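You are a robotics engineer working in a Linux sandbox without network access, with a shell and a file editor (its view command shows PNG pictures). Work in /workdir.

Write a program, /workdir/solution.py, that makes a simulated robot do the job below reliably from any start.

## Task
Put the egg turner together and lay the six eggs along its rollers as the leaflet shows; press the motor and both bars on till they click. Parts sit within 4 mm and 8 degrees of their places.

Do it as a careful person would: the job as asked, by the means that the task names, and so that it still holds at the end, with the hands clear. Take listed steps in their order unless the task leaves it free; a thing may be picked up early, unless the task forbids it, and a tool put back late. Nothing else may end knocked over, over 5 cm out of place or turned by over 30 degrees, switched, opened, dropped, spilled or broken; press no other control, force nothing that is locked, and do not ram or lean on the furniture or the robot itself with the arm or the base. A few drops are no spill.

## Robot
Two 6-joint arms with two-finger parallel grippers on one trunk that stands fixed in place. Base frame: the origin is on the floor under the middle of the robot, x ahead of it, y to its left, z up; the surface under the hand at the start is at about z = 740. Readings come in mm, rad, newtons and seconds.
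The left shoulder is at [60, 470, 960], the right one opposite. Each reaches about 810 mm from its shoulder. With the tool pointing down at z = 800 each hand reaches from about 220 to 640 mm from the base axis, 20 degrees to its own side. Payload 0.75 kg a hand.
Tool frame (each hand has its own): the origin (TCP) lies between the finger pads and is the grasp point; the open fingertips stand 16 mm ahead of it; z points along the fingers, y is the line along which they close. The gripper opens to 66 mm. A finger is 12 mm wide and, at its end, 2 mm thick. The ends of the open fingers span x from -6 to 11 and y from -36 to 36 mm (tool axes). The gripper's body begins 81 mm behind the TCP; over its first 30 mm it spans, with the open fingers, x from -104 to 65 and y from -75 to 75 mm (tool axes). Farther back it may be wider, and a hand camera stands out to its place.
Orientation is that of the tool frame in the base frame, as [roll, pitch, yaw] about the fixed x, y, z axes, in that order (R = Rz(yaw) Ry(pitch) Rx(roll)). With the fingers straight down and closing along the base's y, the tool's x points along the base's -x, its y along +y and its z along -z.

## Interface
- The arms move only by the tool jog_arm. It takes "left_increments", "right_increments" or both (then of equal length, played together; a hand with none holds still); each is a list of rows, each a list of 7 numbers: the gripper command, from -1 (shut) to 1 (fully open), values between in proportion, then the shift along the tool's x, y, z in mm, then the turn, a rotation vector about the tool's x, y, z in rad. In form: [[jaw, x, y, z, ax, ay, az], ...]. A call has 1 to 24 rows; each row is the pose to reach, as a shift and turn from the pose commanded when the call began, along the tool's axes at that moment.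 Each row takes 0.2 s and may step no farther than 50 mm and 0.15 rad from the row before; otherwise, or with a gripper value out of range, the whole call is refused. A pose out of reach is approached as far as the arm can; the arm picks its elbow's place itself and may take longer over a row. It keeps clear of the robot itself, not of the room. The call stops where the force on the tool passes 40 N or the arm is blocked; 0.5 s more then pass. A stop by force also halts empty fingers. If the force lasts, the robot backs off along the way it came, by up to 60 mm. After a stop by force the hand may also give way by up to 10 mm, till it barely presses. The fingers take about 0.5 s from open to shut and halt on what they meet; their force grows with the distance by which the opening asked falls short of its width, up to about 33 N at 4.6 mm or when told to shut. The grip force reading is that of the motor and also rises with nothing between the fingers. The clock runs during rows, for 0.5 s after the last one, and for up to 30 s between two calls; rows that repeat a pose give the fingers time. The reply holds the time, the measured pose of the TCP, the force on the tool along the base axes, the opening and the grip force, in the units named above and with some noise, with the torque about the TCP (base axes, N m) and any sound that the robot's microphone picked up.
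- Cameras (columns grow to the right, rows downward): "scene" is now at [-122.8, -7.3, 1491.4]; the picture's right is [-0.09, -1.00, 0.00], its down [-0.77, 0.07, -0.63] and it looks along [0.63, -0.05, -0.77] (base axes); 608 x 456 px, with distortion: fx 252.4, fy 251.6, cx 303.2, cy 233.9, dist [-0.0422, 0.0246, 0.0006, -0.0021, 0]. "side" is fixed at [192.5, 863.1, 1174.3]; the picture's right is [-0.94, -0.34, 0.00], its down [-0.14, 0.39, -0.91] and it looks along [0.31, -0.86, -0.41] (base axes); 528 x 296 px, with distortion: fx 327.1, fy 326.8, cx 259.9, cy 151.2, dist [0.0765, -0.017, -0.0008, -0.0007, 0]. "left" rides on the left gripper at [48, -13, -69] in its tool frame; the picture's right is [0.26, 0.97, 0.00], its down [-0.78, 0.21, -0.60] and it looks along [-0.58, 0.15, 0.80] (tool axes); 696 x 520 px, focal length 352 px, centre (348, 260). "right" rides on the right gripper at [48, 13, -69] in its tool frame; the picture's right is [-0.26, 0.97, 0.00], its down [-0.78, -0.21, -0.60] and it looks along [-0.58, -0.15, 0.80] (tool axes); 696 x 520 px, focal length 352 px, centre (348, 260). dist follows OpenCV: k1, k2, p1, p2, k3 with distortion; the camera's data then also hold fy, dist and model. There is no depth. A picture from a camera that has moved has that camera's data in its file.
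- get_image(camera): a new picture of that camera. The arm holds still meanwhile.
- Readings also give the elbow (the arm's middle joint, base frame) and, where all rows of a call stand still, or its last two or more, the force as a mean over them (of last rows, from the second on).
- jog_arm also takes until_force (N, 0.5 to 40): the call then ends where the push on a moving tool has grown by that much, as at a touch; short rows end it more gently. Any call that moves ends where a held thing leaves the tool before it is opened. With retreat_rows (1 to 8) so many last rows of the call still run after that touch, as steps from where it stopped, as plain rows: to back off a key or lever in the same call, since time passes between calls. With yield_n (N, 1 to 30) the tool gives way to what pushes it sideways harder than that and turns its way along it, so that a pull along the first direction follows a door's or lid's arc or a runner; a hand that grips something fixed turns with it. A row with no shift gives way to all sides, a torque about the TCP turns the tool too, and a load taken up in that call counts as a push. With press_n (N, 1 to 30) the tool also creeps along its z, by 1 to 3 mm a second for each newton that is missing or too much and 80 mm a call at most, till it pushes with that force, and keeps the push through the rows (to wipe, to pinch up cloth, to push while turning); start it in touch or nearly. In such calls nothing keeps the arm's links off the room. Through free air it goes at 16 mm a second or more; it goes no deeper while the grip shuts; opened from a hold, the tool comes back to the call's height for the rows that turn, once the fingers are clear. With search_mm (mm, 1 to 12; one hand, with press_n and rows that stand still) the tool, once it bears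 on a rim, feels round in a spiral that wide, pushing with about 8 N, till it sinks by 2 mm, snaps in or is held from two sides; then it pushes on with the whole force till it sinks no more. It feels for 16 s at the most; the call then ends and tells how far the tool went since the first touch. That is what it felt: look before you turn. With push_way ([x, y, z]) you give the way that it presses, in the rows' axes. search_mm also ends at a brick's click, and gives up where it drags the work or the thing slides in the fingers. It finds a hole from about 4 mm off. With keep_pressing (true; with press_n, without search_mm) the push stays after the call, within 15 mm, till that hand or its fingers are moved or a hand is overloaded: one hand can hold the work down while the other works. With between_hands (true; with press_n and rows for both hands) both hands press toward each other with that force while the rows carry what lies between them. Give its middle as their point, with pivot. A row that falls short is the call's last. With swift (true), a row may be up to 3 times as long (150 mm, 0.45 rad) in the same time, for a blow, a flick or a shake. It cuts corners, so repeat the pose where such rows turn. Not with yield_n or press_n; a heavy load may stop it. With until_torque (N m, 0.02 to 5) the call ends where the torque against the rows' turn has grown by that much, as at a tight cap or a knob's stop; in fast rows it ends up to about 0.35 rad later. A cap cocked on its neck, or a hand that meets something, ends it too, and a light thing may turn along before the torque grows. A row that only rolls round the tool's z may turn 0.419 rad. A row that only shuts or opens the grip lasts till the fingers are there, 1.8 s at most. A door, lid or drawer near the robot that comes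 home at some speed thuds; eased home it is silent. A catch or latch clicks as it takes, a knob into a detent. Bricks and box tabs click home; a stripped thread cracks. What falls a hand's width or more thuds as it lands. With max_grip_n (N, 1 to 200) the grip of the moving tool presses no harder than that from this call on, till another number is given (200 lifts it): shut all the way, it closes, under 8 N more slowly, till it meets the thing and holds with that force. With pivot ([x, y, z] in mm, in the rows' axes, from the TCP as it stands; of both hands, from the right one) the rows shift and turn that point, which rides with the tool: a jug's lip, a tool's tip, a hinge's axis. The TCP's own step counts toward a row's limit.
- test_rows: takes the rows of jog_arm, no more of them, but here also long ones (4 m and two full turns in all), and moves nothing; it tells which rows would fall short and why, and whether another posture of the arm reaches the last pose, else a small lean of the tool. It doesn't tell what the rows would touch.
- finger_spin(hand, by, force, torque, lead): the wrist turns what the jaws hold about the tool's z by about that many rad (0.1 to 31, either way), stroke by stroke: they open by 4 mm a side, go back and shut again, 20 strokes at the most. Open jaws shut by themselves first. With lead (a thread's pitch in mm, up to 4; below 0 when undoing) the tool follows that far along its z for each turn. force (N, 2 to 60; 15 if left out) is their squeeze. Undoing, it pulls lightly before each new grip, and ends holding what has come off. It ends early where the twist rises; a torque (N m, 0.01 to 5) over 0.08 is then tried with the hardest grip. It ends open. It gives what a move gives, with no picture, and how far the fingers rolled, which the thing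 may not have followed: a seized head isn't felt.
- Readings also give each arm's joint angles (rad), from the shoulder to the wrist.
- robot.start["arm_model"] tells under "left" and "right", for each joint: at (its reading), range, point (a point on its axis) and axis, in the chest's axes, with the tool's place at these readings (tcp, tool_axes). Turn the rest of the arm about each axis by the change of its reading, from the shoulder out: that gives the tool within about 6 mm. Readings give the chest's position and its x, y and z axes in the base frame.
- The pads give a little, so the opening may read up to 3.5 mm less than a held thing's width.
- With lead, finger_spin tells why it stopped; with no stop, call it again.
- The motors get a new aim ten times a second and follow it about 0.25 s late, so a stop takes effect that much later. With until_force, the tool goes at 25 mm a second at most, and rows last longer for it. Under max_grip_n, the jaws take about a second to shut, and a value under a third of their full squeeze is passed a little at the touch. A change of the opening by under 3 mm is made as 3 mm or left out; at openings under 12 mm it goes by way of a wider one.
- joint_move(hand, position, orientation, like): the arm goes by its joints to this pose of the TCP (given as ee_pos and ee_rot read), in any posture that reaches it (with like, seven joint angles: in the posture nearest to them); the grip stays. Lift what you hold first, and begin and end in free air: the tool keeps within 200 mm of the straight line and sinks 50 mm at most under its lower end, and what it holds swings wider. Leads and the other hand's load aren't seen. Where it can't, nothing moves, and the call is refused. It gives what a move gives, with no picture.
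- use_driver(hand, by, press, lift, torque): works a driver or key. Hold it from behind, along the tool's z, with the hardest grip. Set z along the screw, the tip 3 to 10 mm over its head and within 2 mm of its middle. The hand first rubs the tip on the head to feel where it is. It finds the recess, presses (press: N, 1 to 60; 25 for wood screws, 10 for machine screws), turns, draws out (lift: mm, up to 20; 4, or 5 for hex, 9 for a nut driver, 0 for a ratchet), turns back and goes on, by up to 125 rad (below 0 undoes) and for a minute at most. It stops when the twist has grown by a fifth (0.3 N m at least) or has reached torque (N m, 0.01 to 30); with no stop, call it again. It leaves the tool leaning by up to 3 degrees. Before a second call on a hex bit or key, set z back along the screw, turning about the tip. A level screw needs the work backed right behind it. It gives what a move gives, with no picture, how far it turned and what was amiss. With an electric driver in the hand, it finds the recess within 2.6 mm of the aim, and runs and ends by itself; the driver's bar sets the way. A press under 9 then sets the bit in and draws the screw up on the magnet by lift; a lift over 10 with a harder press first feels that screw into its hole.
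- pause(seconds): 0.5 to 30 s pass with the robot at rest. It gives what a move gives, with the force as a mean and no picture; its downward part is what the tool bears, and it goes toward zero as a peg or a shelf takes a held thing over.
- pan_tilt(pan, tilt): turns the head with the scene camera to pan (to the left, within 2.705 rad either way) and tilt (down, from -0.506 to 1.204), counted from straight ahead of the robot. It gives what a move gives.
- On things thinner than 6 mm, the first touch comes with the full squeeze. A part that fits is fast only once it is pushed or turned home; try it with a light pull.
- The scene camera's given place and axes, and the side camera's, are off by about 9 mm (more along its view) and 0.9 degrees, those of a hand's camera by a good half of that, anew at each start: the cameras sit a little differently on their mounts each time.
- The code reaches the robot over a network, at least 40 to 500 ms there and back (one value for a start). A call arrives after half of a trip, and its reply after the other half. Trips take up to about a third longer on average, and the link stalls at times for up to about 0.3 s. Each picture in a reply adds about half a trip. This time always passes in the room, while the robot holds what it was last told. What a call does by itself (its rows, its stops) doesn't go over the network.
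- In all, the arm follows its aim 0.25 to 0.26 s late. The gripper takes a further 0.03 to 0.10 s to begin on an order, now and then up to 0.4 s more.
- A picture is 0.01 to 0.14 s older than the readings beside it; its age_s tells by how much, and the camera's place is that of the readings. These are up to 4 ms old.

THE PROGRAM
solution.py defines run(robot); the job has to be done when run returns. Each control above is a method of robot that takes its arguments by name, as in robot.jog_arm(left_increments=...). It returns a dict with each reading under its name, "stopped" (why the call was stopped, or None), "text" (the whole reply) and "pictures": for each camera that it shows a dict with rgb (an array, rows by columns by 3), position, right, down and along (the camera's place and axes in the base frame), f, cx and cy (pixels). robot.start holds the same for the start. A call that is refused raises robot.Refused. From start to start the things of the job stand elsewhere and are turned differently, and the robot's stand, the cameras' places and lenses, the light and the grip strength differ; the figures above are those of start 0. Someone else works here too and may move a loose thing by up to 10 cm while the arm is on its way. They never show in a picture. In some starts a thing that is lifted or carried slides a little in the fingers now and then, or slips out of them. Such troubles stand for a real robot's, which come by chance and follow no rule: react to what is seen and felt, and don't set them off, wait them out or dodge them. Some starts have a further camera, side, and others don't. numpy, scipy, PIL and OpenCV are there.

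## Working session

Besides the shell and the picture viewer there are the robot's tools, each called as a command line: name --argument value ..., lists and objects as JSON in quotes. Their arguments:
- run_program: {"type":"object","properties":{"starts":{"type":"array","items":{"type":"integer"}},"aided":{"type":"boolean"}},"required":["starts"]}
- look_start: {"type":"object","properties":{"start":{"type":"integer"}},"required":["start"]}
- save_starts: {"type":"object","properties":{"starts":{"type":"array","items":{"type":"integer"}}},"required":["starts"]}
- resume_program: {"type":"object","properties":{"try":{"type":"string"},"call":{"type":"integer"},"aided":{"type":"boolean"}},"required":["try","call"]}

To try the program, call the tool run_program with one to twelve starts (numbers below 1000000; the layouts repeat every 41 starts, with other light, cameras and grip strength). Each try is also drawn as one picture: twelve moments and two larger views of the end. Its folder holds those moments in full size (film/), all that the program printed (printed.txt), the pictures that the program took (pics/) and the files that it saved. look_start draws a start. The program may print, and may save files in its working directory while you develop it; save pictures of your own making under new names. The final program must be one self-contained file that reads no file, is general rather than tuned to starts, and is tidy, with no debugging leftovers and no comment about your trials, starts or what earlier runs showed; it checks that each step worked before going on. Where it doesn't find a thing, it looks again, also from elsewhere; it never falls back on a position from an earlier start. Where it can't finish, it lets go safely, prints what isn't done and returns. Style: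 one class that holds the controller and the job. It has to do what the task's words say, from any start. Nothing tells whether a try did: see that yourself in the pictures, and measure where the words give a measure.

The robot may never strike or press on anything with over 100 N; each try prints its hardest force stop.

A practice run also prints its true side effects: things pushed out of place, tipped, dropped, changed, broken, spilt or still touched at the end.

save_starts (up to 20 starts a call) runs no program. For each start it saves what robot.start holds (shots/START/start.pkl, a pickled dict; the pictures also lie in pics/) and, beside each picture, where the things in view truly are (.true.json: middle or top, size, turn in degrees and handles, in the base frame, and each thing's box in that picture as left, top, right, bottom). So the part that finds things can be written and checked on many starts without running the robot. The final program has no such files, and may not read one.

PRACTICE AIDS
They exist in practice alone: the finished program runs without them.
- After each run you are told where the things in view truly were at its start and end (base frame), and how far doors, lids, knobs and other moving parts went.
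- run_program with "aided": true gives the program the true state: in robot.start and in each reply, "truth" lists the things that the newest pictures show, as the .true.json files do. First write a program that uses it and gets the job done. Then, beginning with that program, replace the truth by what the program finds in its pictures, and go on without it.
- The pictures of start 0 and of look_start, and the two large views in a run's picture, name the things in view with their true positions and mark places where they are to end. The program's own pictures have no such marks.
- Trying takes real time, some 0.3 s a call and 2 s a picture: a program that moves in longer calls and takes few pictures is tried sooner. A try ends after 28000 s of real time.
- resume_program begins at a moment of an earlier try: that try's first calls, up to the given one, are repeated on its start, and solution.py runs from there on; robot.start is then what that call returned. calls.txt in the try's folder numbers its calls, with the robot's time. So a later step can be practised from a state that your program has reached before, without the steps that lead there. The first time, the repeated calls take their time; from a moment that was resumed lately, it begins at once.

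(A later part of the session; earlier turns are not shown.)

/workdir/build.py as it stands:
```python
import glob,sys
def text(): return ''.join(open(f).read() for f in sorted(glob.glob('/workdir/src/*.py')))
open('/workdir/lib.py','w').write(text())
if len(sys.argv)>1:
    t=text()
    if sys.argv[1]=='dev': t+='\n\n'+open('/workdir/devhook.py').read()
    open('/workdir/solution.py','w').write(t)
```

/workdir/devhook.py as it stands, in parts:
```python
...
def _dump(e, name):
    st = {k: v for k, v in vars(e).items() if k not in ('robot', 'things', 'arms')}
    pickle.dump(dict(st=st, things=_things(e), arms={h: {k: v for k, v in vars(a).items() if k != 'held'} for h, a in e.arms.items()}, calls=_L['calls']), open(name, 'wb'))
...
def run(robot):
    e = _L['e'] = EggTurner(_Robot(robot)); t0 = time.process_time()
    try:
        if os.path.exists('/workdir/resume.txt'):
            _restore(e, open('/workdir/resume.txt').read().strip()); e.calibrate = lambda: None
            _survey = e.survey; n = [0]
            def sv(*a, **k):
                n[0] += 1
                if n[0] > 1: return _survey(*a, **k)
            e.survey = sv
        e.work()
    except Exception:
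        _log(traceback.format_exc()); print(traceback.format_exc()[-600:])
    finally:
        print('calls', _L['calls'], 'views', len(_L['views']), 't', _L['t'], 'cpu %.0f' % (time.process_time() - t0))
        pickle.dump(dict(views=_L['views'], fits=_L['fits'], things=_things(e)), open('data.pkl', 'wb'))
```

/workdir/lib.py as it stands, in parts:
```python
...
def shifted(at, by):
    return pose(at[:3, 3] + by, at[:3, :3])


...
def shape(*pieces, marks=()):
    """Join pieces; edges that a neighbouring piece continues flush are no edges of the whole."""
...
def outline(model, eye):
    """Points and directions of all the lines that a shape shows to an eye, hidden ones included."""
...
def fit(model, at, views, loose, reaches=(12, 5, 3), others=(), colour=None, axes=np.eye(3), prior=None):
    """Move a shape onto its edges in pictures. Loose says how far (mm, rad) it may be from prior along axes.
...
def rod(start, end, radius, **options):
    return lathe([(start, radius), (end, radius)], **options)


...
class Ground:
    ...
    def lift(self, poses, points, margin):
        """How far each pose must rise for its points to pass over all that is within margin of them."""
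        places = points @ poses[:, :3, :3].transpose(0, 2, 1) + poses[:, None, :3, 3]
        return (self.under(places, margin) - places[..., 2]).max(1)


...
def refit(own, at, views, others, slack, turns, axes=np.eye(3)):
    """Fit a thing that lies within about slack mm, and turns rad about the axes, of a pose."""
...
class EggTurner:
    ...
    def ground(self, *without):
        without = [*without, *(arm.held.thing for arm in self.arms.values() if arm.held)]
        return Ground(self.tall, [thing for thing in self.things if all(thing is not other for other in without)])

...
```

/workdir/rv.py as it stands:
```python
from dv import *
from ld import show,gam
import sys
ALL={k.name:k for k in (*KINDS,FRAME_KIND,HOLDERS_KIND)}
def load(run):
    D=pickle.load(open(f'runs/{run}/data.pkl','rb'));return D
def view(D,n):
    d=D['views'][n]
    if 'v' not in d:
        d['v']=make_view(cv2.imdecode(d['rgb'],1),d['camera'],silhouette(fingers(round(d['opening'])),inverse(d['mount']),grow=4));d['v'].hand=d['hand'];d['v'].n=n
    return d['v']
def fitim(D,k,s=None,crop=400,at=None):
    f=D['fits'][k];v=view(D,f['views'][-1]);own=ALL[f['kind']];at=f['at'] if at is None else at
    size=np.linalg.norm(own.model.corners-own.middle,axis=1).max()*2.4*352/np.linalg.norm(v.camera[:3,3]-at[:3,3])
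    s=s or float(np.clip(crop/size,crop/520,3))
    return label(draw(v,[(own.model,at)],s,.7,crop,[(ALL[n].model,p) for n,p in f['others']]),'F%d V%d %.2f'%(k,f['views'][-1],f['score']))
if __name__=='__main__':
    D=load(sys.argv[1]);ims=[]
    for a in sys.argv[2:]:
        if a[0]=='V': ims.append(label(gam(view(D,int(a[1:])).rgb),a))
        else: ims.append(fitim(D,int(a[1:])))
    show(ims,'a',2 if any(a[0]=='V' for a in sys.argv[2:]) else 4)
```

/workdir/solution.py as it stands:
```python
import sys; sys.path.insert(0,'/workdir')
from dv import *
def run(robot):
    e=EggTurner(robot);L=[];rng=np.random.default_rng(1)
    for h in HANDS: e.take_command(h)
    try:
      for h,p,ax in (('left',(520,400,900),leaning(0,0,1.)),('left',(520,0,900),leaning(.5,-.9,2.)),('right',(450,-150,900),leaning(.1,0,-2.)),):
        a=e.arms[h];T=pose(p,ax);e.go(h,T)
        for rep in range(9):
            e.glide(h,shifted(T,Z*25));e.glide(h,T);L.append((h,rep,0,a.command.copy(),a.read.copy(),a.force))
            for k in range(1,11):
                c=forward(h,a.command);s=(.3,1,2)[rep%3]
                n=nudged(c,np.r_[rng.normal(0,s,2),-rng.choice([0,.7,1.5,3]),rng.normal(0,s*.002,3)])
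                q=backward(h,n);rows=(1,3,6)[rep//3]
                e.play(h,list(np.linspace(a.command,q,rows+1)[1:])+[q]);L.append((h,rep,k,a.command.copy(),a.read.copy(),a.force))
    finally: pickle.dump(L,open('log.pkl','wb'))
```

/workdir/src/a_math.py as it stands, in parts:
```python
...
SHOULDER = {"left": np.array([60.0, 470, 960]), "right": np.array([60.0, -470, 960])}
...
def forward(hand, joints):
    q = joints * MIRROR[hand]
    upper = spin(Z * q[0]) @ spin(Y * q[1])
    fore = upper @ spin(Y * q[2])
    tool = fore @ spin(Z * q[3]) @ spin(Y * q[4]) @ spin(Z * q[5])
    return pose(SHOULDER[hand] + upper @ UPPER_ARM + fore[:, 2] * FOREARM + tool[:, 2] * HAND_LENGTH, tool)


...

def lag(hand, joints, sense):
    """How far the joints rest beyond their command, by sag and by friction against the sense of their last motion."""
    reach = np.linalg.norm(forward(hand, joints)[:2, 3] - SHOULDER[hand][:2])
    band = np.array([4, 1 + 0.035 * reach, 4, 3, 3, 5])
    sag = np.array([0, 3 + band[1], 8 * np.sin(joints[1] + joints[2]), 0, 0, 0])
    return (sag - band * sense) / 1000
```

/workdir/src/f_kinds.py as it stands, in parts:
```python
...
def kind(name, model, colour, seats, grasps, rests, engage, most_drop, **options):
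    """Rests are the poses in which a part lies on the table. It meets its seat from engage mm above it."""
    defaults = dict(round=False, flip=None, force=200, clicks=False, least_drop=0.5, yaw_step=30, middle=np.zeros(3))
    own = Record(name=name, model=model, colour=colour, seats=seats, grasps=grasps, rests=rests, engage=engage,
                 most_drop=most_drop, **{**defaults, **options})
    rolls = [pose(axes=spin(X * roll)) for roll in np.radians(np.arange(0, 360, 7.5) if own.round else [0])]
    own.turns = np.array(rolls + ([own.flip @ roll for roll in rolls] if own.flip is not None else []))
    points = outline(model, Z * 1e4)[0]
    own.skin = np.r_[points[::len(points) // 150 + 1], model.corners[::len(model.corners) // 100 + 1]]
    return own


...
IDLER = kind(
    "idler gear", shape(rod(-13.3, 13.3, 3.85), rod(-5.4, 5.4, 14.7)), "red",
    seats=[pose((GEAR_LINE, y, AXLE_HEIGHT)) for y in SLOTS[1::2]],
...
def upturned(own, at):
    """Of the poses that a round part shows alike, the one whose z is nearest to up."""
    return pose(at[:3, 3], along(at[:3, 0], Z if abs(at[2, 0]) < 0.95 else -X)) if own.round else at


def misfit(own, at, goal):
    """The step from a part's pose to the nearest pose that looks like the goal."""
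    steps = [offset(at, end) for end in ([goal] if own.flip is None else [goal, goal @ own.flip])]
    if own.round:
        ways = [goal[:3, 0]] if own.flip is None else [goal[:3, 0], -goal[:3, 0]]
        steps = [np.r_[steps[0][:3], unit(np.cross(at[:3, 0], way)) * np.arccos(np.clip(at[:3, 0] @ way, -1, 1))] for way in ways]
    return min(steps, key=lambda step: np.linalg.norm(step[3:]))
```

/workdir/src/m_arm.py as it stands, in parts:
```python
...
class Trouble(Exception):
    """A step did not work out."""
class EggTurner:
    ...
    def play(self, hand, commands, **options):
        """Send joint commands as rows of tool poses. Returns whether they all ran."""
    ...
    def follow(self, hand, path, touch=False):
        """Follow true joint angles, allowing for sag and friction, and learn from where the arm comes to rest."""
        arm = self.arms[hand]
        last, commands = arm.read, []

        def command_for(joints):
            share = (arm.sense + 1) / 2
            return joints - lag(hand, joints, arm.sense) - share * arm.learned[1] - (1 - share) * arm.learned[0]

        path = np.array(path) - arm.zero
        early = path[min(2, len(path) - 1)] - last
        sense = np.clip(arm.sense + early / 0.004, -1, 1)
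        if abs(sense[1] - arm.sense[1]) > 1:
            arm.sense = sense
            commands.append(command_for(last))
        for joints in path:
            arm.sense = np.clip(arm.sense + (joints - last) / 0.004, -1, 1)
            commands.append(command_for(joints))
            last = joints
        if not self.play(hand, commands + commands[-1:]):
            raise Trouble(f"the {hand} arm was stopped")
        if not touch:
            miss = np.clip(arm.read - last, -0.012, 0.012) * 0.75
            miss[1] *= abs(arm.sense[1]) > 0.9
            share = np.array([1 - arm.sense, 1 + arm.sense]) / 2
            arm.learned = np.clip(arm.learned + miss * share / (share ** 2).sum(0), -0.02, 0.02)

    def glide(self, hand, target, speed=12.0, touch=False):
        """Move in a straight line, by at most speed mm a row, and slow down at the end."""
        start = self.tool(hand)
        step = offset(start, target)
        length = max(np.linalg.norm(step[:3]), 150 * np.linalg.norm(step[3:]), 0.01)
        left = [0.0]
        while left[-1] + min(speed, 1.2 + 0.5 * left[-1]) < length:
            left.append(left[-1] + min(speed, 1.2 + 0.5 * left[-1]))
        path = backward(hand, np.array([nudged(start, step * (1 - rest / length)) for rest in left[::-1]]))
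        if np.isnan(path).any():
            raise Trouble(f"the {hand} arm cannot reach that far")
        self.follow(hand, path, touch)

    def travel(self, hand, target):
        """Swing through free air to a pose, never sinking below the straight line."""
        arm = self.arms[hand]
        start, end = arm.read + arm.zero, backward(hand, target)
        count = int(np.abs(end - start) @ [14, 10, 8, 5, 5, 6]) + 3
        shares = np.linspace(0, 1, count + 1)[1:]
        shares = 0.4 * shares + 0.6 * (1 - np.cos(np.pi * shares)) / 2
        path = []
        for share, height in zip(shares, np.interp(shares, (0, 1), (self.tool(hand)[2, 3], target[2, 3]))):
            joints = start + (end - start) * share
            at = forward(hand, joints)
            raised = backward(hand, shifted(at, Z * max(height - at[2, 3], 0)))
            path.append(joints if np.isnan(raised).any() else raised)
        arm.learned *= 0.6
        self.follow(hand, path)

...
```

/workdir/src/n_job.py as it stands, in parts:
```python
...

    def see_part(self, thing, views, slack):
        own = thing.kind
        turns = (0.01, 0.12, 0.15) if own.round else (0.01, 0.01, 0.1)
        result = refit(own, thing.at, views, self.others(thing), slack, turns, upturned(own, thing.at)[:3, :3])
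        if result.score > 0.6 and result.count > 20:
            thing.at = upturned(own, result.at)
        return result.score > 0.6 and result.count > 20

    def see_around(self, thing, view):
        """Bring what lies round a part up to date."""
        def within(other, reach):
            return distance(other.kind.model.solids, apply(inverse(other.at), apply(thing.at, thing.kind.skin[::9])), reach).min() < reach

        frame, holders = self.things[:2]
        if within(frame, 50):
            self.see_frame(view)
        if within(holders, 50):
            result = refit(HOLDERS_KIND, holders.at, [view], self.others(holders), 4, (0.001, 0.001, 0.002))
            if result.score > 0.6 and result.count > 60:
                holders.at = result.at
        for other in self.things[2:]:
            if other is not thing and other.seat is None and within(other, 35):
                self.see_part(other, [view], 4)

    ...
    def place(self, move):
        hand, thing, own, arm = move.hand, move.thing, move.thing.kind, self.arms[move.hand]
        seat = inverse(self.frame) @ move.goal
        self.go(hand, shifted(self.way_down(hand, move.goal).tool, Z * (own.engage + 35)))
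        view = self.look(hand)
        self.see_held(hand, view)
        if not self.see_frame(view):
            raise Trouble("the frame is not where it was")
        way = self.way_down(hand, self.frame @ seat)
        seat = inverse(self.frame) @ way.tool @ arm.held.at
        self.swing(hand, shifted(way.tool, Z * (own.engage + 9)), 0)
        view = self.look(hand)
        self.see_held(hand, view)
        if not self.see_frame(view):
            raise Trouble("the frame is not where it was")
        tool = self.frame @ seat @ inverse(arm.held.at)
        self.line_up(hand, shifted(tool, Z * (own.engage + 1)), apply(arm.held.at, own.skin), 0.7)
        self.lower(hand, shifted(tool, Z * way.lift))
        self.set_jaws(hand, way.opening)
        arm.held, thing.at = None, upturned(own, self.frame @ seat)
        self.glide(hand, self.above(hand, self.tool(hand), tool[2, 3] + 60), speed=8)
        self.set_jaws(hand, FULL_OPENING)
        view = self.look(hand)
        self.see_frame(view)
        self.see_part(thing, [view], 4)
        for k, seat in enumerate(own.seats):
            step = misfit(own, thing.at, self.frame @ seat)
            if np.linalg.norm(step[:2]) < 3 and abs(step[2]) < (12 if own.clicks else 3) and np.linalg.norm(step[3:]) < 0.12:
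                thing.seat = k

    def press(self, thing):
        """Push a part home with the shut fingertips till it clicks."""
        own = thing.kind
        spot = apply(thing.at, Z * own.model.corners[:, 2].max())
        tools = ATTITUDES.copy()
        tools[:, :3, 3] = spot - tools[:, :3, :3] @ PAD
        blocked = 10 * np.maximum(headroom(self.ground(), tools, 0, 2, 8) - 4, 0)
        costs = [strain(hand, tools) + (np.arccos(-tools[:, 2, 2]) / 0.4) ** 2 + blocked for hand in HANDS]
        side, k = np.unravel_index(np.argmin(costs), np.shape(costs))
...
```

```bash
cd /workdir && python - <<'E'
p='src/a_math.py';s=open(p).read()
a=s.index("def lag(")
s=s[:a]+'''SOFTNESS = np.array([0.8, 4, 4, 1.2, 5, 2.3]) / 1000  # a joint's friction is all there after so long a move


def lag(hand, joints, sense):
    """How far the joints rest beyond their command, by sag and by friction against the sense of their last motion."""
    reach = np.linalg.norm(forward(hand, joints)[:2, 3] - SHOULDER[hand][:2])
    band = np.array([2.8, 1 + 0.035 * reach, 7, 3.2, 3.7, 4.7])
    sag = np.array([0, max(3, 0.025 * reach - 7.5) + band[1], 5.5 * np.sin(joints[1] + joints[2]), 0, 1.3, 0])
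    return (sag - band * sense) / 1000
'''
open(p,'w').write(s)
p='src/m_arm.py';s=open(p).read()
a=s.index("        path = np.array(path) - arm.zero");b=s.index("    def glide(")
s=s[:a]+'''        path = np.array(path) - arm.zero
        arm.sense = arm.sense * [0, 1, 0, 0, 0, 0]
        sense = np.clip(arm.sense + (path[min(2, len(path) - 1)] - last) / SOFTNESS, -1, 1)
        if abs(sense[1] - arm.sense[1]) > 1:
            arm.sense = sense * [0, 1, 0, 0, 0, 0]
            commands.append(command_for(last))
        for joints in path:
            arm.sense = np.clip(arm.sense + (joints - last) / SOFTNESS, -1, 1)
            commands.append(command_for(joints))
            last = joints
        if not self.play(hand, commands + commands[-1:]):
            raise Trouble(f"the {hand} arm was stopped")
        if not touch:
            miss = np.clip(arm.read - last, -0.012, 0.012) * 0.35
            miss[1] *= abs(arm.sense[1]) > 0.9
            arm.learned = np.clip(arm.learned + miss * np.array([1 - arm.sense, 1 + arm.sense]) / 2, -0.02, 0.02)

'''+s[b:]
s=s.replace("arm.learned *= 0.6","arm.learned *= 0.8")
open(p,'w').write(s)
E
python build.py; cat > t1.py <<'E'
from rv import *
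D=load('012_start0')
for R,t,l,r in ((14.7,5.4,13.3,3.85),(15.2,5.4,13.3,3.85),(15.5,5.4,13.3,3.85),(15.5,5.5,13,4),(15.8,5.5,13,4),(15.3,5.5,13,4)):
    m=shape(rod(-l,l,r),rod(-t,t,R));o=[]
    for k,z in((0,753.4),(2,753.4),(3,753.4),(9,768.6),(10,769.2),(12,769.2)):
        f=D['fits'][k];v=view(D,f['views'][-1]);at=f['at'].copy();c=v.camera[:3,3];at[:3,3]=c+(at[:3,3]-c)*(z-c[2])/(at[2,3]-c[2])
        q=fit(m,at,[v],(5,5,5,.01,.1,.1),(6,4,3,3),[(ALL[n].model,p) for n,p in f['others']]);o.append('%.1f(%.2f)'%(q.at[2,3]-z,q.score))
    print(R,t,l,r,*o)
E
python t1.py
```

```text
14.7 5.4 13.3 3.85 3.2(0.94) -0.2(0.80) 2.5(0.80) 5.1(0.89) 5.5(0.84) 2.9(0.86)
15.2 5.4 13.3 3.85 1.4(0.87) -1.7(0.81) 0.6(0.80) 2.8(0.88) 3.0(0.80) -0.5(0.77)
15.5 5.4 13.3 3.85 1.1(0.84) -1.9(0.87) -0.6(0.80) 2.7(0.82) 1.8(0.77) -2.2(0.75)
15.5 5.5 13 4 0.2(0.83) -2.1(0.83) -1.0(0.84) -0.6(0.87) -1.0(0.92) -2.9(0.80)
15.8 5.5 13 4 -0.2(0.76) -2.1(0.83) -2.4(0.77) -1.7(0.87) -2.2(0.86) -4.6(0.77)
15.3 5.5 13 4 0.5(0.86) -1.5(0.77) -0.2(0.85) 0.3(0.85) 2.2(0.74) -2.1(0.83)
```

```bash
cd /workdir && python - <<'E'
p='src/f_kinds.py';s=open(p).read()
s=s.replace('"idler gear", shape(rod(-13.3, 13.3, 3.85), rod(-5.4, 5.4, 14.7)), "red",','"idler gear", shape(rod(-13, 13, 4), rod(-5.5, 5.5, 15.25)), "red", body=shape(rod(-13, 13, 4), rod(-5.5, 5.5, 13.4)),')
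s=s.replace("yaw_step=30, middle=np.zeros(3))","yaw_step=30, middle=np.zeros(3), body=model)")
a=s.index("    points = outline(model, Z * 1e4)[0]");b=s.index("    return own\n")
s=s[:a]+'''    own.skin = np.concatenate([points[::len(points) // 90 + 1] for points in (
        outline(own.body, Y * 1e4)[0], outline(own.body, Z * 1e4)[0], own.body.corners)])
'''+s[b:]
open(p,'w').write(s)
p='src/n_job.py';s=open(p).read()
a=s.index("    def see_part(");b=s.index("    def see_around(")
s=s[:a]+'''    def see_part(self, thing, views, slack):
        """Refit a part. Its depth in the picture is least certain, so let it rest on what is under it."""
        own, others = thing.kind, self.others(thing)
        turns, axes = (0.01, 0.12, 0.15) if own.round else (0.01, 0.01, 0.1), upturned(own, thing.at)[:3, :3]
        result = refit(own, thing.at, views, others, slack, turns, axes)
        if result.score < 0.6 or result.count < 20:
            return False
        at = upturned(own, result.at)
        shaken = np.array([shifted(at, (x, y, 0)) for x, y in product((-1.5, -0.7, 0, 0.7, 1.5), repeat=2)])
        rise = self.ground(thing).lift(shaken, own.skin, 0).min()
        if abs(rise) < 6:
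            ray = views[-1].camera[:3, 3] - at[:3, 3]
            at = shifted(at, ray * rise / max(ray[2], 50))
            tilts = (0.01, 0.01, 0.1) if abs(at[2, 0]) < 0.9 else (0.01, 0.01, 0.01)
            at = upturned(own, fit(own.model, at, views, (3, 3, 0.3, *tilts), (4, 3), others).at)
        thing.at = at
        return True

'''+s[b:]
s=s.replace('''            tilts = (0.01, 0.01, 0.1) if abs(at[2, 0]) < 0.9 else (0.01, 0.01, 0.01)
''','').replace("(3, 3, 0.3, *tilts)","(3, 3, 0.3, 0.01, 0.01, 0.1)")
open(p,'w').write(s)
E
python build.py dev; echo /workdir/runs/012_start0/state66.pkl > resume.txt; sed -n 64,68p runs/012_start0/calls.txt | cut -c1-150
```

```text
64 152.2 s get_image
65 155.9 s jog_arm
66 156.0 s get_image
67 172.7 s jog_arm
68 176.7 s jog_arm
```

resume_program --try "012_start0" --call 66

```text
start 0: the program ran to its end; ended at 156 s after 0 calls; force stops 0; side effects: none; picture: runs/014_start0/film.png
truly, at the start (base frame, mm): egg roller middle [443.0, 347.0, 768.0], turned -90.0 degrees; egg roller middle [443.0, 299.0, 768.0], turned -90.0 degrees; egg roller middle [443.0, 251.0, 768.0], turned -90.0 degrees; egg roller middle [443.0, 203.0, 768.0], turned -90.0 degrees; idler gear middle [647.0, 330.0, 753.0], turned 36.0 degrees; idler gear middle [549.0, 427.0, 753.0], turned 37.0 degrees; idler gear middle [603.0, 415.0, 753.0], turned -67.0 degrees; dial thermometer middle [387.0, -300.0, 758.0], turned 163.0 degrees; pullet egg middle [469.0, -204.0, 768.0], turned -90.0 degrees; pullet egg middle [634.0, -286.0, 760.0], turned 170.0 degrees; pullet egg middle [527.0, -336.0, 767.0], turned 108.0 degrees; pullet egg middle [689.0, -367.0, 760.0], turned 3.0 degrees; pullet egg middle [670.0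, -171.0, 759.0], turned 152.0 degrees; pullet egg middle [533.0, -462.0, 760.0], turned -1.0 degrees; turner motor middle [337.0, -447.0, 761.0], turned 148.0 degrees; wide gear bar middle [306.0, 0.0, 747.0], turned -92.0 degrees
truly, at the end (base frame, mm): egg roller middle [443.0, 347.0, 768.0], turned -90.0 degrees; egg roller middle [443.0, 299.0, 768.0], turned -90.0 degrees; egg roller middle [443.0, 251.0, 768.0], turned -90.0 degrees; egg roller middle [443.0, 203.0, 768.0], turned -90.0 degrees; idler gear middle [647.0, 330.0, 753.0], turned 36.0 degrees; idler gear middle [549.0, 427.0, 753.0], turned 37.0 degrees; idler gear middle [603.0, 415.0, 753.0], turned -67.0 degrees; dial thermometer middle [387.0, -300.0, 758.0], turned 163.0 degrees; pullet egg middle [469.0, -204.0, 768.0], turned -90.0 degrees; pullet egg middle [634.0, -286.0, 760.0], turned 170.0 degrees; pullet egg middle [527.0, -336.0, 767.0], turned 108.0 degrees; pullet egg middle [689.0, -367.0, 760.0], turned 3.0 degrees; pullet egg middle [670.0, -171.0, 759.0], turned 152.0 degrees; pullet egg middle [533.0, -462.0, 760.0], turned -1.0 degrees; turner motor middle [337.0, -447.0, 761.0], turned 148.0 degrees; wide gear bar middle [306.0, 0.0, 747.0], turned -92.0 degrees
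File "solution.py", line 1551, in plan
    e = _L['e']; _dump(e, 'state%d.pkl' % _L['calls'])
                 ~~~~~^^^^^^^^^^^^^^^^^^^^^^^^^^^^^^^^
  File "solution.py", line 1501, in _dump
    pickle.dump(dict(st=st, things=_things(e), arms={h: {k: v for k, v in vars(a).items() if k != 'held'} for h, a in e.arms.items()}, calls=_L['calls']), open(name, 'wb'))
    ~~~~~~~~~~~^^^^^^^^^^^^^^^^^^^^^^^^^^^^^^^^^^^^^^^^^^^^^^^^^^^^^^^^^^^^^^^^^^^^^^^^^^^^^^^^^^^^^^^^^^^^^^^^^^^^^^^^^^^^^^^^^^^^^^^^^^^^^^^^^^^^^^^^^^^^^^^^^^^^^^^^^^^^^
AttributeError: Can't get local object 'run.<locals>.<lambda>'

calls 66 views 0 t 0 cpu 0
```

```bash
cd /workdir && sed -i "s/if k not in ('robot', 'things', 'arms')}/if k not in ('robot', 'things', 'arms') and not callable(v)}/; s/print(traceback.format_exc()\[-600:\])/print(traceback.format_exc()[-250:])/" devhook.py && python build.py dev
```

```text
(no output)
```

resume_program --try "012_start0" --call 66

```text
start 0: the program ran to its end; ended at 275 s after 68 calls; force stops 1, the hardest at 40 N; side effects: none; picture: runs/015_start0/film.png
truly, at the start (base frame, mm): egg roller middle [443.0, 347.0, 768.0], turned -90.0 degrees; egg roller middle [443.0, 299.0, 768.0], turned -90.0 degrees; egg roller middle [443.0, 251.0, 768.0], turned -90.0 degrees; egg roller middle [443.0, 203.0, 768.0], turned -90.0 degrees; idler gear middle [647.0, 330.0, 753.0], turned 36.0 degrees; idler gear middle [549.0, 427.0, 753.0], turned 37.0 degrees; idler gear middle [603.0, 415.0, 753.0], turned -67.0 degrees; dial thermometer middle [387.0, -300.0, 758.0], turned 163.0 degrees; pullet egg middle [469.0, -204.0, 768.0], turned -90.0 degrees; pullet egg middle [634.0, -286.0, 760.0], turned 170.0 degrees; pullet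 egg middle [527.0, -336.0, 767.0], turned 108.0 degrees; pullet egg middle [689.0, -367.0, 760.0], turned 3.0 degrees; pullet egg middle [670.0, -171.0, 759.0], turned 152.0 degrees; pullet egg middle [533.0, -462.0, 760.0], turned -1.0 degrees; turner motor middle [337.0, -447.0, 761.0], turned 148.0 degrees; wide gear bar middle [306.0, 0.0, 747.0], turned -92.0 degrees
truly, at the end (base frame, mm): egg roller middle [443.0, 347.0, 768.0], turned -90.0 degrees; egg roller middle [443.0, 299.0, 768.0], turned -90.0 degrees; egg roller middle [443.0, 251.0, 768.0], turned -90.0 degrees; egg roller middle [443.0, 203.0, 768.0], turned -90.0 degrees; idler gear middle [647.0, 330.0, 753.0], turned 36.0 degrees; idler gear middle [524.0, 14.0, 768.0], turned 90.0 degrees; idler gear middle [525.0, 70.0, 768.0], turned -90.0 degrees; dial thermometer middle [387.0, -300.0, 758.0], turned 163.0 degrees; pullet egg middle [469.0, -204.0, 768.0], turned -90.0 degrees; pullet egg middle [634.0, -286.0, 760.0], turned 170.0 degrees; pullet egg middle [527.0, -336.0, 767.0], turned 108.0 degrees; pullet egg middle [689.0, -367.0, 760.0], turned 3.0 degrees; pullet egg middle [670.0, -171.0, 759.0], turned 152.0 degrees; pullet egg middle [533.0, -462.0, 760.0], turned -1.0 degrees; turner motor middle [337.0, -447.0, 761.0], turned 148.0 degrees; wide gear bar middle [306.0, 0.0, 747.0], turned -92.0 degrees
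)
               ~~~~~~~~~^^^^^^
  File "solution.py", line 1526, in g
    r = f(s, *a, **k)
  File "solution.py", line 1377, in pick
    raise Trouble(f"the {own.name} is not in the fingers")
<run_path>.Trouble: the idler gear is not in the fingers

calls 134 views 12 t 275.1 cpu 5
```

```bash
cd /workdir && cat > lg.sh <<'E'
#!/bin/bash
# lg.sh run [from-plan-call] : compact log
f=runs/$1/log.txt
if [ -n "$2" ]; then sed -n "/PLAN at call $2 /,\$p" $f; else cat $f; fi | sed 's/^ *//' | awk '
/^#/ { if ($0 ~ /(stop|click|thud|left the|sound|block)/ || J) print; next}
/^set_jaws/ {J=0; if ($3=="0") J=1; next}
/^(glide|travel)/ {J=0; g=$1; next}
/^miss/ {if (Q=="") printf "%s %s; ", substr(g,1,1), $0; next}
/^(see_|-> True|look)/ {J=0; next}
{J=0; print}' | sed 's/miss //g; s/  */ /g; s/\[ /[/g' | cut -c1-${W:-230}
E
chmod +x lg.sh; ./lg.sh 015_start0; tail -22 runs/015_start0/log.txt | head -12 | cut -c1-400
```

```text
work (t=0)
fit_parts idler gear (t=0)
PLAN at call 66 idler gear move(left idler gear[555.8 423.5 752.9] [530. 9.8 768. ] g0 c1.1 pick0.0 o23 place1.1 l6.6)
pick move(left idler gear[555.8 423.5 752.9] [530. 9.8 768. ] g0 c1.1 pick0.0 o23 place1.1 l6.6) 
t [-2.7 1. -2.4] [-0.6 -0.5 0.4]; t [1. 2.5 0.7] [2.4 -3. -4.7]; g [-1.9 -1.3 -1.3] [-2.2 4.1 -1.5]; refit F0 idler gear V0 s0.84 n102 [1.1 0.6 0.8] [1.3 0.9 1.4]
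refit F1 holders V0 s0.91 n143 [-3.2 -0.1 0.4] [-0. 0. 0.]
refit F2 idler gear V0 s0.81 n70 [2.2 -0.1 -1.5] [0.8 -2. -0.3]
t [0.9 0.1 -0.4] [0.4 -0.9 -5.2]; refit F3 idler gear V1 s0.74 n204 [0.5 0. -0.6] [-0.7 -0.5 -0. ]
line_up left <[560.4 425.8 785.7] t1> [[3.5 0. 16. ]] 1.00 
g [1.1 0.8 0.5] [3.4 -0.7 -1. ]; g [-0.7 -0.1 -0.2] [-3.5 -0.1 5.4]; lower left <[560.4 425.8 775.4] t1> 
g [0.4 -0.5 0.4] [2. -2.9 -5.7]; -> 0.37
#80 jog_arm l 1 F [-3. 0.1 3.6] w 9.9 32.5 
g [-0.8 -0. -3.6] [1.8 7. -1.9]; -> move(left idler gear[557.3 424. 753.4] [530. 9.8 768. ] g0 c1.1 pick0.0 o23 place1.1 l6.6)
place move(left idler gear[557.3 424. 753.4] [530. 9.8 768. ] g0 c1.1 pick0.0 o23 place1.1 l6.6) 
way_down left <[530. 9.8 768. ] t180> 
-> way(<[530.2 24.1 785.6] t29> c1.1 o22 l6.3)
g [-0.6 -0.3 -2.1] [-1.8 0.1 -2.6]; t [0.5 0.9 0.4] [0.6 -2.5 3.2]; g [-0.3 -0.1 -2.3] [2.1 4.1 1.7]; refit F4 idler gear V2 s0.91 n54 [-0.1 0.5 -0.8] [-0. 0.6 -0.2]
refit F5 frame V2 s0.94 n469 [0.3 -0.1 1.3] [-0.5 -0.1 -0. ]
way_down left <[530.2 9.9 769.3] t179> 
-> way(<[530.2 23.8 787.6] t30> c1.0 o22 l5.7)
t [-1. -0.2 -1.9] [6.8 6.8 -1.6]; refit F6 idler gear V3 s0.89 n54 [-0.1 0. -0. ] [0. 0.2 0.1]
refit F7 frame V3 s0.92 n302 [0.1 0.2 0.2] [-0.1 0. -0. ]
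line_up left <[530.3 24.1 811.7] t30> arr 0.70 
g [-0.6 0.7 -0.7] [0. -1.3 -2.9]; g [0.6 -1.2 3. ] [-0. -5.5 -3. ]; g [0.1 0.1 0. ] [2.3 -5.6 -3.5]; lower left <[530.3 24.1 793.4] t30> 
g [1. 0.3 -0.2] [-3.4 -5.8 1. ]; -> -0.22
g [-0.4 0.3 -0.9] [1.1 0.2 0.1]; refit F8 frame V4 s0.92 n596 [0. -0.4 -0.7] [0.2 -0.1 0. ]
refit F9 idler gear V4 s0.92 n65 [0.7 -0.4 1. ] [-0. -1.5 0.4]
PLAN at call 96 idler gear move(left idler gear[611.4 410.9 753.6] [531.1 65.6 768.4] g0 c0.3 pick0.0 o24 place0.3 l4.8)
pick move(left idler gear[611.4 410.9 753.6] [531.1 65.6 768.4] g0 c0.3 pick0.0 o24 place0.3 l4.8) 
g [0.1 1. -0.7] [1.4 -0.2 4.2]; t [-3.2 1.1 -3.3] [0.5 11.9 -0. ]; g [0.4 -0.2 1.8] [-2.6 -10. 2.8]; refit F10 idler gear V5 s0.92 n99 [-0.2 0.8 -1.5] [-0.9 2.2 1. ]
refit F11 holders V5 s0.87 n356 [-0.7 0.7 1.6] [0. -0. -0.1]
t [-1.4 -0.2 -0.4] [-2.9 3.7 1.9]; refit F12 idler gear V6 s0.80 n193 [-0.2 0.6 -1.2] [-0.2 0.5 0.3]
line_up left <[610. 414.9 785.4] t0> [[3.5 0. 16. ]] 1.00 
g [0.5 -0.1 -0.9] [-3.7 2.8 3.2]; lower left <[610. 414.9 775.2] t0> 
g [-0.5 -1. 0.9] [-3.7 3.6 1.3]; g [1.2 0.3 0.8] [0.1 -3.6 -0.9]; -> -0.02
#108 jog_arm l 1 F [-0.6 0.7 3. ] w 9.9 33.0 
g [-0.2 -0.3 -3.4] [1.1 6.9 -0.8]; -> move(left idler gear[611.3 411.7 753.2] [531.1 65.6 768.4] g0 c0.3 pick0.0 o23 place0.3 l4.8)
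place move(left idler gear[611.3 411.7 753.2] [531.1 65.6 768.4] g0 c0.3 pick0.0 o23 place0.3 l4.8) 
way_down left <[531.1 65.6 768.4] t179> 
-> way(<[531.2 74.7 788.7] t15> c0.3 o22 l4.7)
g [0.7 -0.7 -2.3] [0.5 3.3 -3.1]; t [-1.5 0.4 -0.6] [8.4 -0.1 4.6]; g [-0.5 -0.2 0.2] [1.2 -3.4 0.4]; refit F13 idler gear V7 s0.83 n53 [-0.2 0.3 -0.3] [0. 0.7 0.1]
refit F14 frame V7 s0.94 n446 [-0.5 0.2 0.8] [0.1 0.2 -0. ]
way_down left <[530.7 65.8 769.2] t179> 
-> way(<[530.8 74.5 789.8] t15> c0.3 o22 l4.6)
t [0. -1.6 0.2] [3.4 5.3 -1.5]; refit F15 idler gear V8 s0.81 n53 [-0. -0. 0.2] [0.1 0.3 0.2]
refit F16 frame V8 s0.90 n345 [-0.2 0. 0.1] [-0. 0.1 -0. ]
line_up left <[530.6 74.6 813.6] t15> arr 0.70 
g [0.2 -0.4 1.3] [-1.3 -4.3 3.6]; lower left <[530.6 74.6 794.1] t15> 
g [1.5 -0.7 2.7] [-5.6 -3.7 -4. ]; g [1.4 0.5 2.3] [-0.5 -3.5 -3.8]; -> -0.38
g [0.1 0.3 -1.4] [-3.3 -4. -3.6]; refit F17 frame V9 s0.93 n657 [0.3 -0.3 -0.5] [-0.1 -0. 0.1]
refit F18 idler gear V9 s0.95 n66 [2.1 0. 1.3] [-0. -1.6 0.1]
PLAN at call 122 idler gear move(left idler gear[533. 65.4 776.2] [530.7 65.7 768.6] g1 c0.5 pick0.2 o23 place0.3 l4.8)
pick move(left idler gear[533. 65.4 776.2] [530.7 65.7 768.6] g1 c0.5 pick0.2 o23 place0.3 l4.8) 
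g [0.5 0.3 -0.4] [-0.2 -2.5 3.3]; t [-0.3 0.4 -0.7] [1.6 -2.6 -5.1]; g [-0.2 0.3 2.9] [0.1 -3.9 -2.5]; refit F19 idler gear V10 s0.96 n70 [-0.6 0.5 -4.9] [0. -0.7 -0.4]
refit F20 frame V10 s0.91 n604 [-0.4 0.1 0.3] [0. -0. -0.]
t [1.6 0.4 -0.5] [2.5 0.8 -0.5]; refit F21 idler gear V11 s0.82 n136 [0. 0.5 -4.9] [0. 0.2 -0.6]
line_up left <[532.4 75. 808.6] t15> [[3.5 0. 16. ]] 1.00 
g [1.3 -0.6 2.6] [-6.4 -5.6 -3.1]; g [0.5 0.2 -0.1] [2.3 -2. -2.8]; lower left <[532.4 75. 797. ] t15> 
g [0.6 -1.2 0.4] [-4.3 -0.7 1.1]; -> 0.38
#134 jog_arm l 1 F [-8.6 6.7 3.9] w 6.1 0.0 stopped in row 1 (left hand): the force on the tool passed its limit at 40 N (the readings are from after the stop); the commanded pose is now the measured one stops so far: 1, the harde
!! the idler gear is not in the fingers
!! the idler gear is not in the fingers
!! the idler gear is not in the fingers
Traceback (most recent call last):
File "solution.py", line 1563, in run
e.work()
~~~~~~^^
File "solution.py", line 1526, in g
r = f(s, *a, **k)
File "solution.py", line 1470, in work
self.fit_parts(own)
~~~~~~~~~~~~~~^^^^^
File "solution.py", line 1526, in g
r = f(s, *a, **k)
File "solution.py", line 1462, in fit_parts
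self.place(self.pick(move))
~~~~~~~~~^^^^^^
File "solution.py", line 1526, in g
r = f(s, *a, **k)
File "solution.py", line 1377, in pick
raise Trouble(f"the {own.name} is not in the fingers")
<run_path>.Trouble: the idler gear is not in the fingers

    !! the idler gear is not in the fingers
  !! the idler gear is not in the fingers
Traceback (most recent call last):
  File "solution.py", line 1563, in run
    e.work()
    ~~~~~~^^
  File "solution.py", line 1526, in g
    r = f(s, *a, **k)
  File "solution.py", line 1470, in work
    self.fit_parts(own)
    ~~~~~~~~~~~~~~^^^^^
  File "solution.py", line 1526, in g
```

```bash
cd /workdir && python rv.py 015_start0 F3 F9 F12 F13 F15 F18 F19 F21
```

```text
(no output)
```

View /workdir/v/a.png

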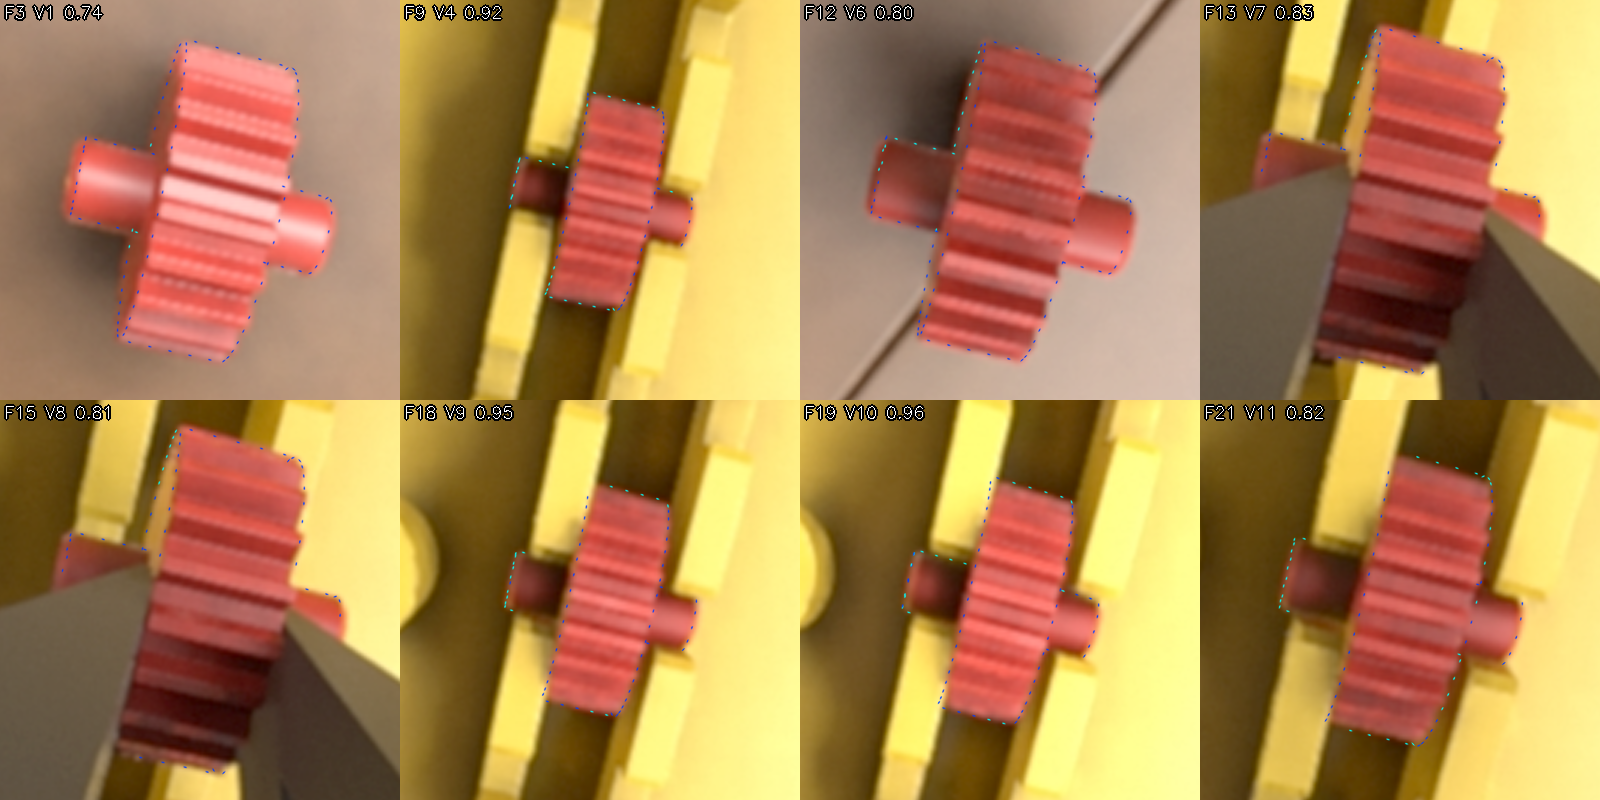

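```bash
cd /workdir && python - <<'E'
p='src/n_job.py';s=open(p).read()
a=s.index("        at = upturned(own, result.at)\n        shaken");b=s.index("            ray = views[-1]")
s=s[:a]+'''        at = upturned(own, result.at)
        thing.seat = seat_of(own, at, self.frame)
        if thing.seat is None:
            shaken = np.array([shifted(at, (x, y, 0)) for x, y in product((-2, -1, 0, 1, 2), repeat=2)])
            rise = self.ground(thing).lift(shaken, own.skin, 0).min()
        else:
            rise = np.inf if own.clicks else (self.frame @ own.seats[thing.seat])[2, 3] - at[2, 3]
        if abs(rise) < 4.5:
'''+s[b:]
a=s.index("        for k, seat in enumerate(own.seats):\n            step = misfit");b=s.index("    def press(")
s=s[:a]+"\n"+s[b:]
open(p,'w').write(s)
p='src/f_kinds.py';s=open(p).read()
s+='''

def seat_of(own, at, frame):
    """The number of the seat in which a part lies, if any. One that clicks may still stand proud of it."""
    size = np.linalg.norm(own.skin, axis=1).max()
    for k, seat in enumerate(own.seats):
        step = misfit(own, at, frame @ seat)
        if (np.linalg.norm(step[:2]) < 3.2 and -(11 if own.clicks else 4) < step[2] < 4
                and np.linalg.norm(step[3:]) < min(0.12, (6 if own.clicks else 4) / size)):
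            return k
    return None
'''
open(p,'w').write(s)
E
python build.py dev; echo /workdir/runs/015_start0/state96.pkl > resume.txt
```

```text
(no output)
```

resume_program --try "015_start0" --call 96

```text
start 0: the program ran to its end; ended at 835 s after 323 calls; force stops 2, the hardest at 41 N; side effects: none; picture: runs/016_start0/film.png
truly, at the start (base frame, mm): egg roller middle [443.0, 347.0, 768.0], turned -90.0 degrees; egg roller middle [443.0, 299.0, 768.0], turned -90.0 degrees; egg roller middle [443.0, 251.0, 768.0], turned -90.0 degrees; egg roller middle [443.0, 203.0, 768.0], turned -90.0 degrees; idler gear middle [647.0, 330.0, 753.0], turned 36.0 degrees; idler gear middle [549.0, 427.0, 753.0], turned 37.0 degrees; idler gear middle [603.0, 415.0, 753.0], turned -67.0 degrees; dial thermometer middle [387.0, -300.0, 758.0], turned 163.0 degrees; pullet egg middle [469.0, -204.0, 768.0], turned -90.0 degrees; pullet egg middle [634.0, -286.0, 760.0], turned 170.0 degrees; pullet egg middle [527.0, -336.0, 767.0], turned 108.0 degrees; pullet egg middle [689.0, -367.0, 760.0], turned 3.0 degrees; pullet egg middle [670.0, -171.0, 759.0], turned 152.0 degrees; pullet egg middle [533.0, -462.0, 760.0], turned -1.0 degrees; turner motor middle [337.0, -447.0, 761.0], turned 148.0 degrees; wide gear bar middle [306.0, 0.0, 747.0], turned -92.0 degrees
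truly, at the end (base frame, mm): egg roller middle [449.0, 42.0, 768.0], turned -90.0 degrees; egg roller middle [446.0, 98.0, 768.0], turned -90.0 degrees; egg roller middle [448.0, -14.0, 768.0], turned -90.0 degrees; egg roller middle [448.0, -70.0, 768.0], turned -90.0 degrees; idler gear middle [523.0, -42.0, 768.0], turned 91.0 degrees; idler gear middle [524.0, 14.0, 768.0], turned 90.0 degrees; idler gear middle [525.0, 70.0, 768.0], turned -90.0 degrees; dial thermometer middle [387.0, -300.0, 758.0], turned 163.0 degrees; pullet egg middle [469.0, -204.0, 768.0], turned -90.0 degrees; pullet egg middle [634.0, -286.0, 760.0], turned 170.0 degrees; pullet egg middle [527.0, -336.0, 767.0], turned 108.0 degrees; pullet egg middle [689.0, -367.0, 760.0], turned 3.0 degrees; pullet egg middle [670.0, -171.0, 759.0], turned 152.0 degrees; pullet egg middle [533.0, -462.0, 760.0], turned -1.0 degrees; turner motor middle [547.0, -98.0, 769.0], turned -90.0 degrees; wide gear bar middle [537.0, 4.0, 792.0], turned -94.0 degrees
(move))
               ~~~~~~~~~^^^^^^
  File "solution.py", line 1537, in g
    r = f(s, *a, **k)
  File "solution.py", line 1383, in pick
    raise Trouble(f"the {own.name} is not where it was")
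<run_path>.Trouble: the wide bar is not where it was

calls 419 views 51 t 835.0 cpu 16
```

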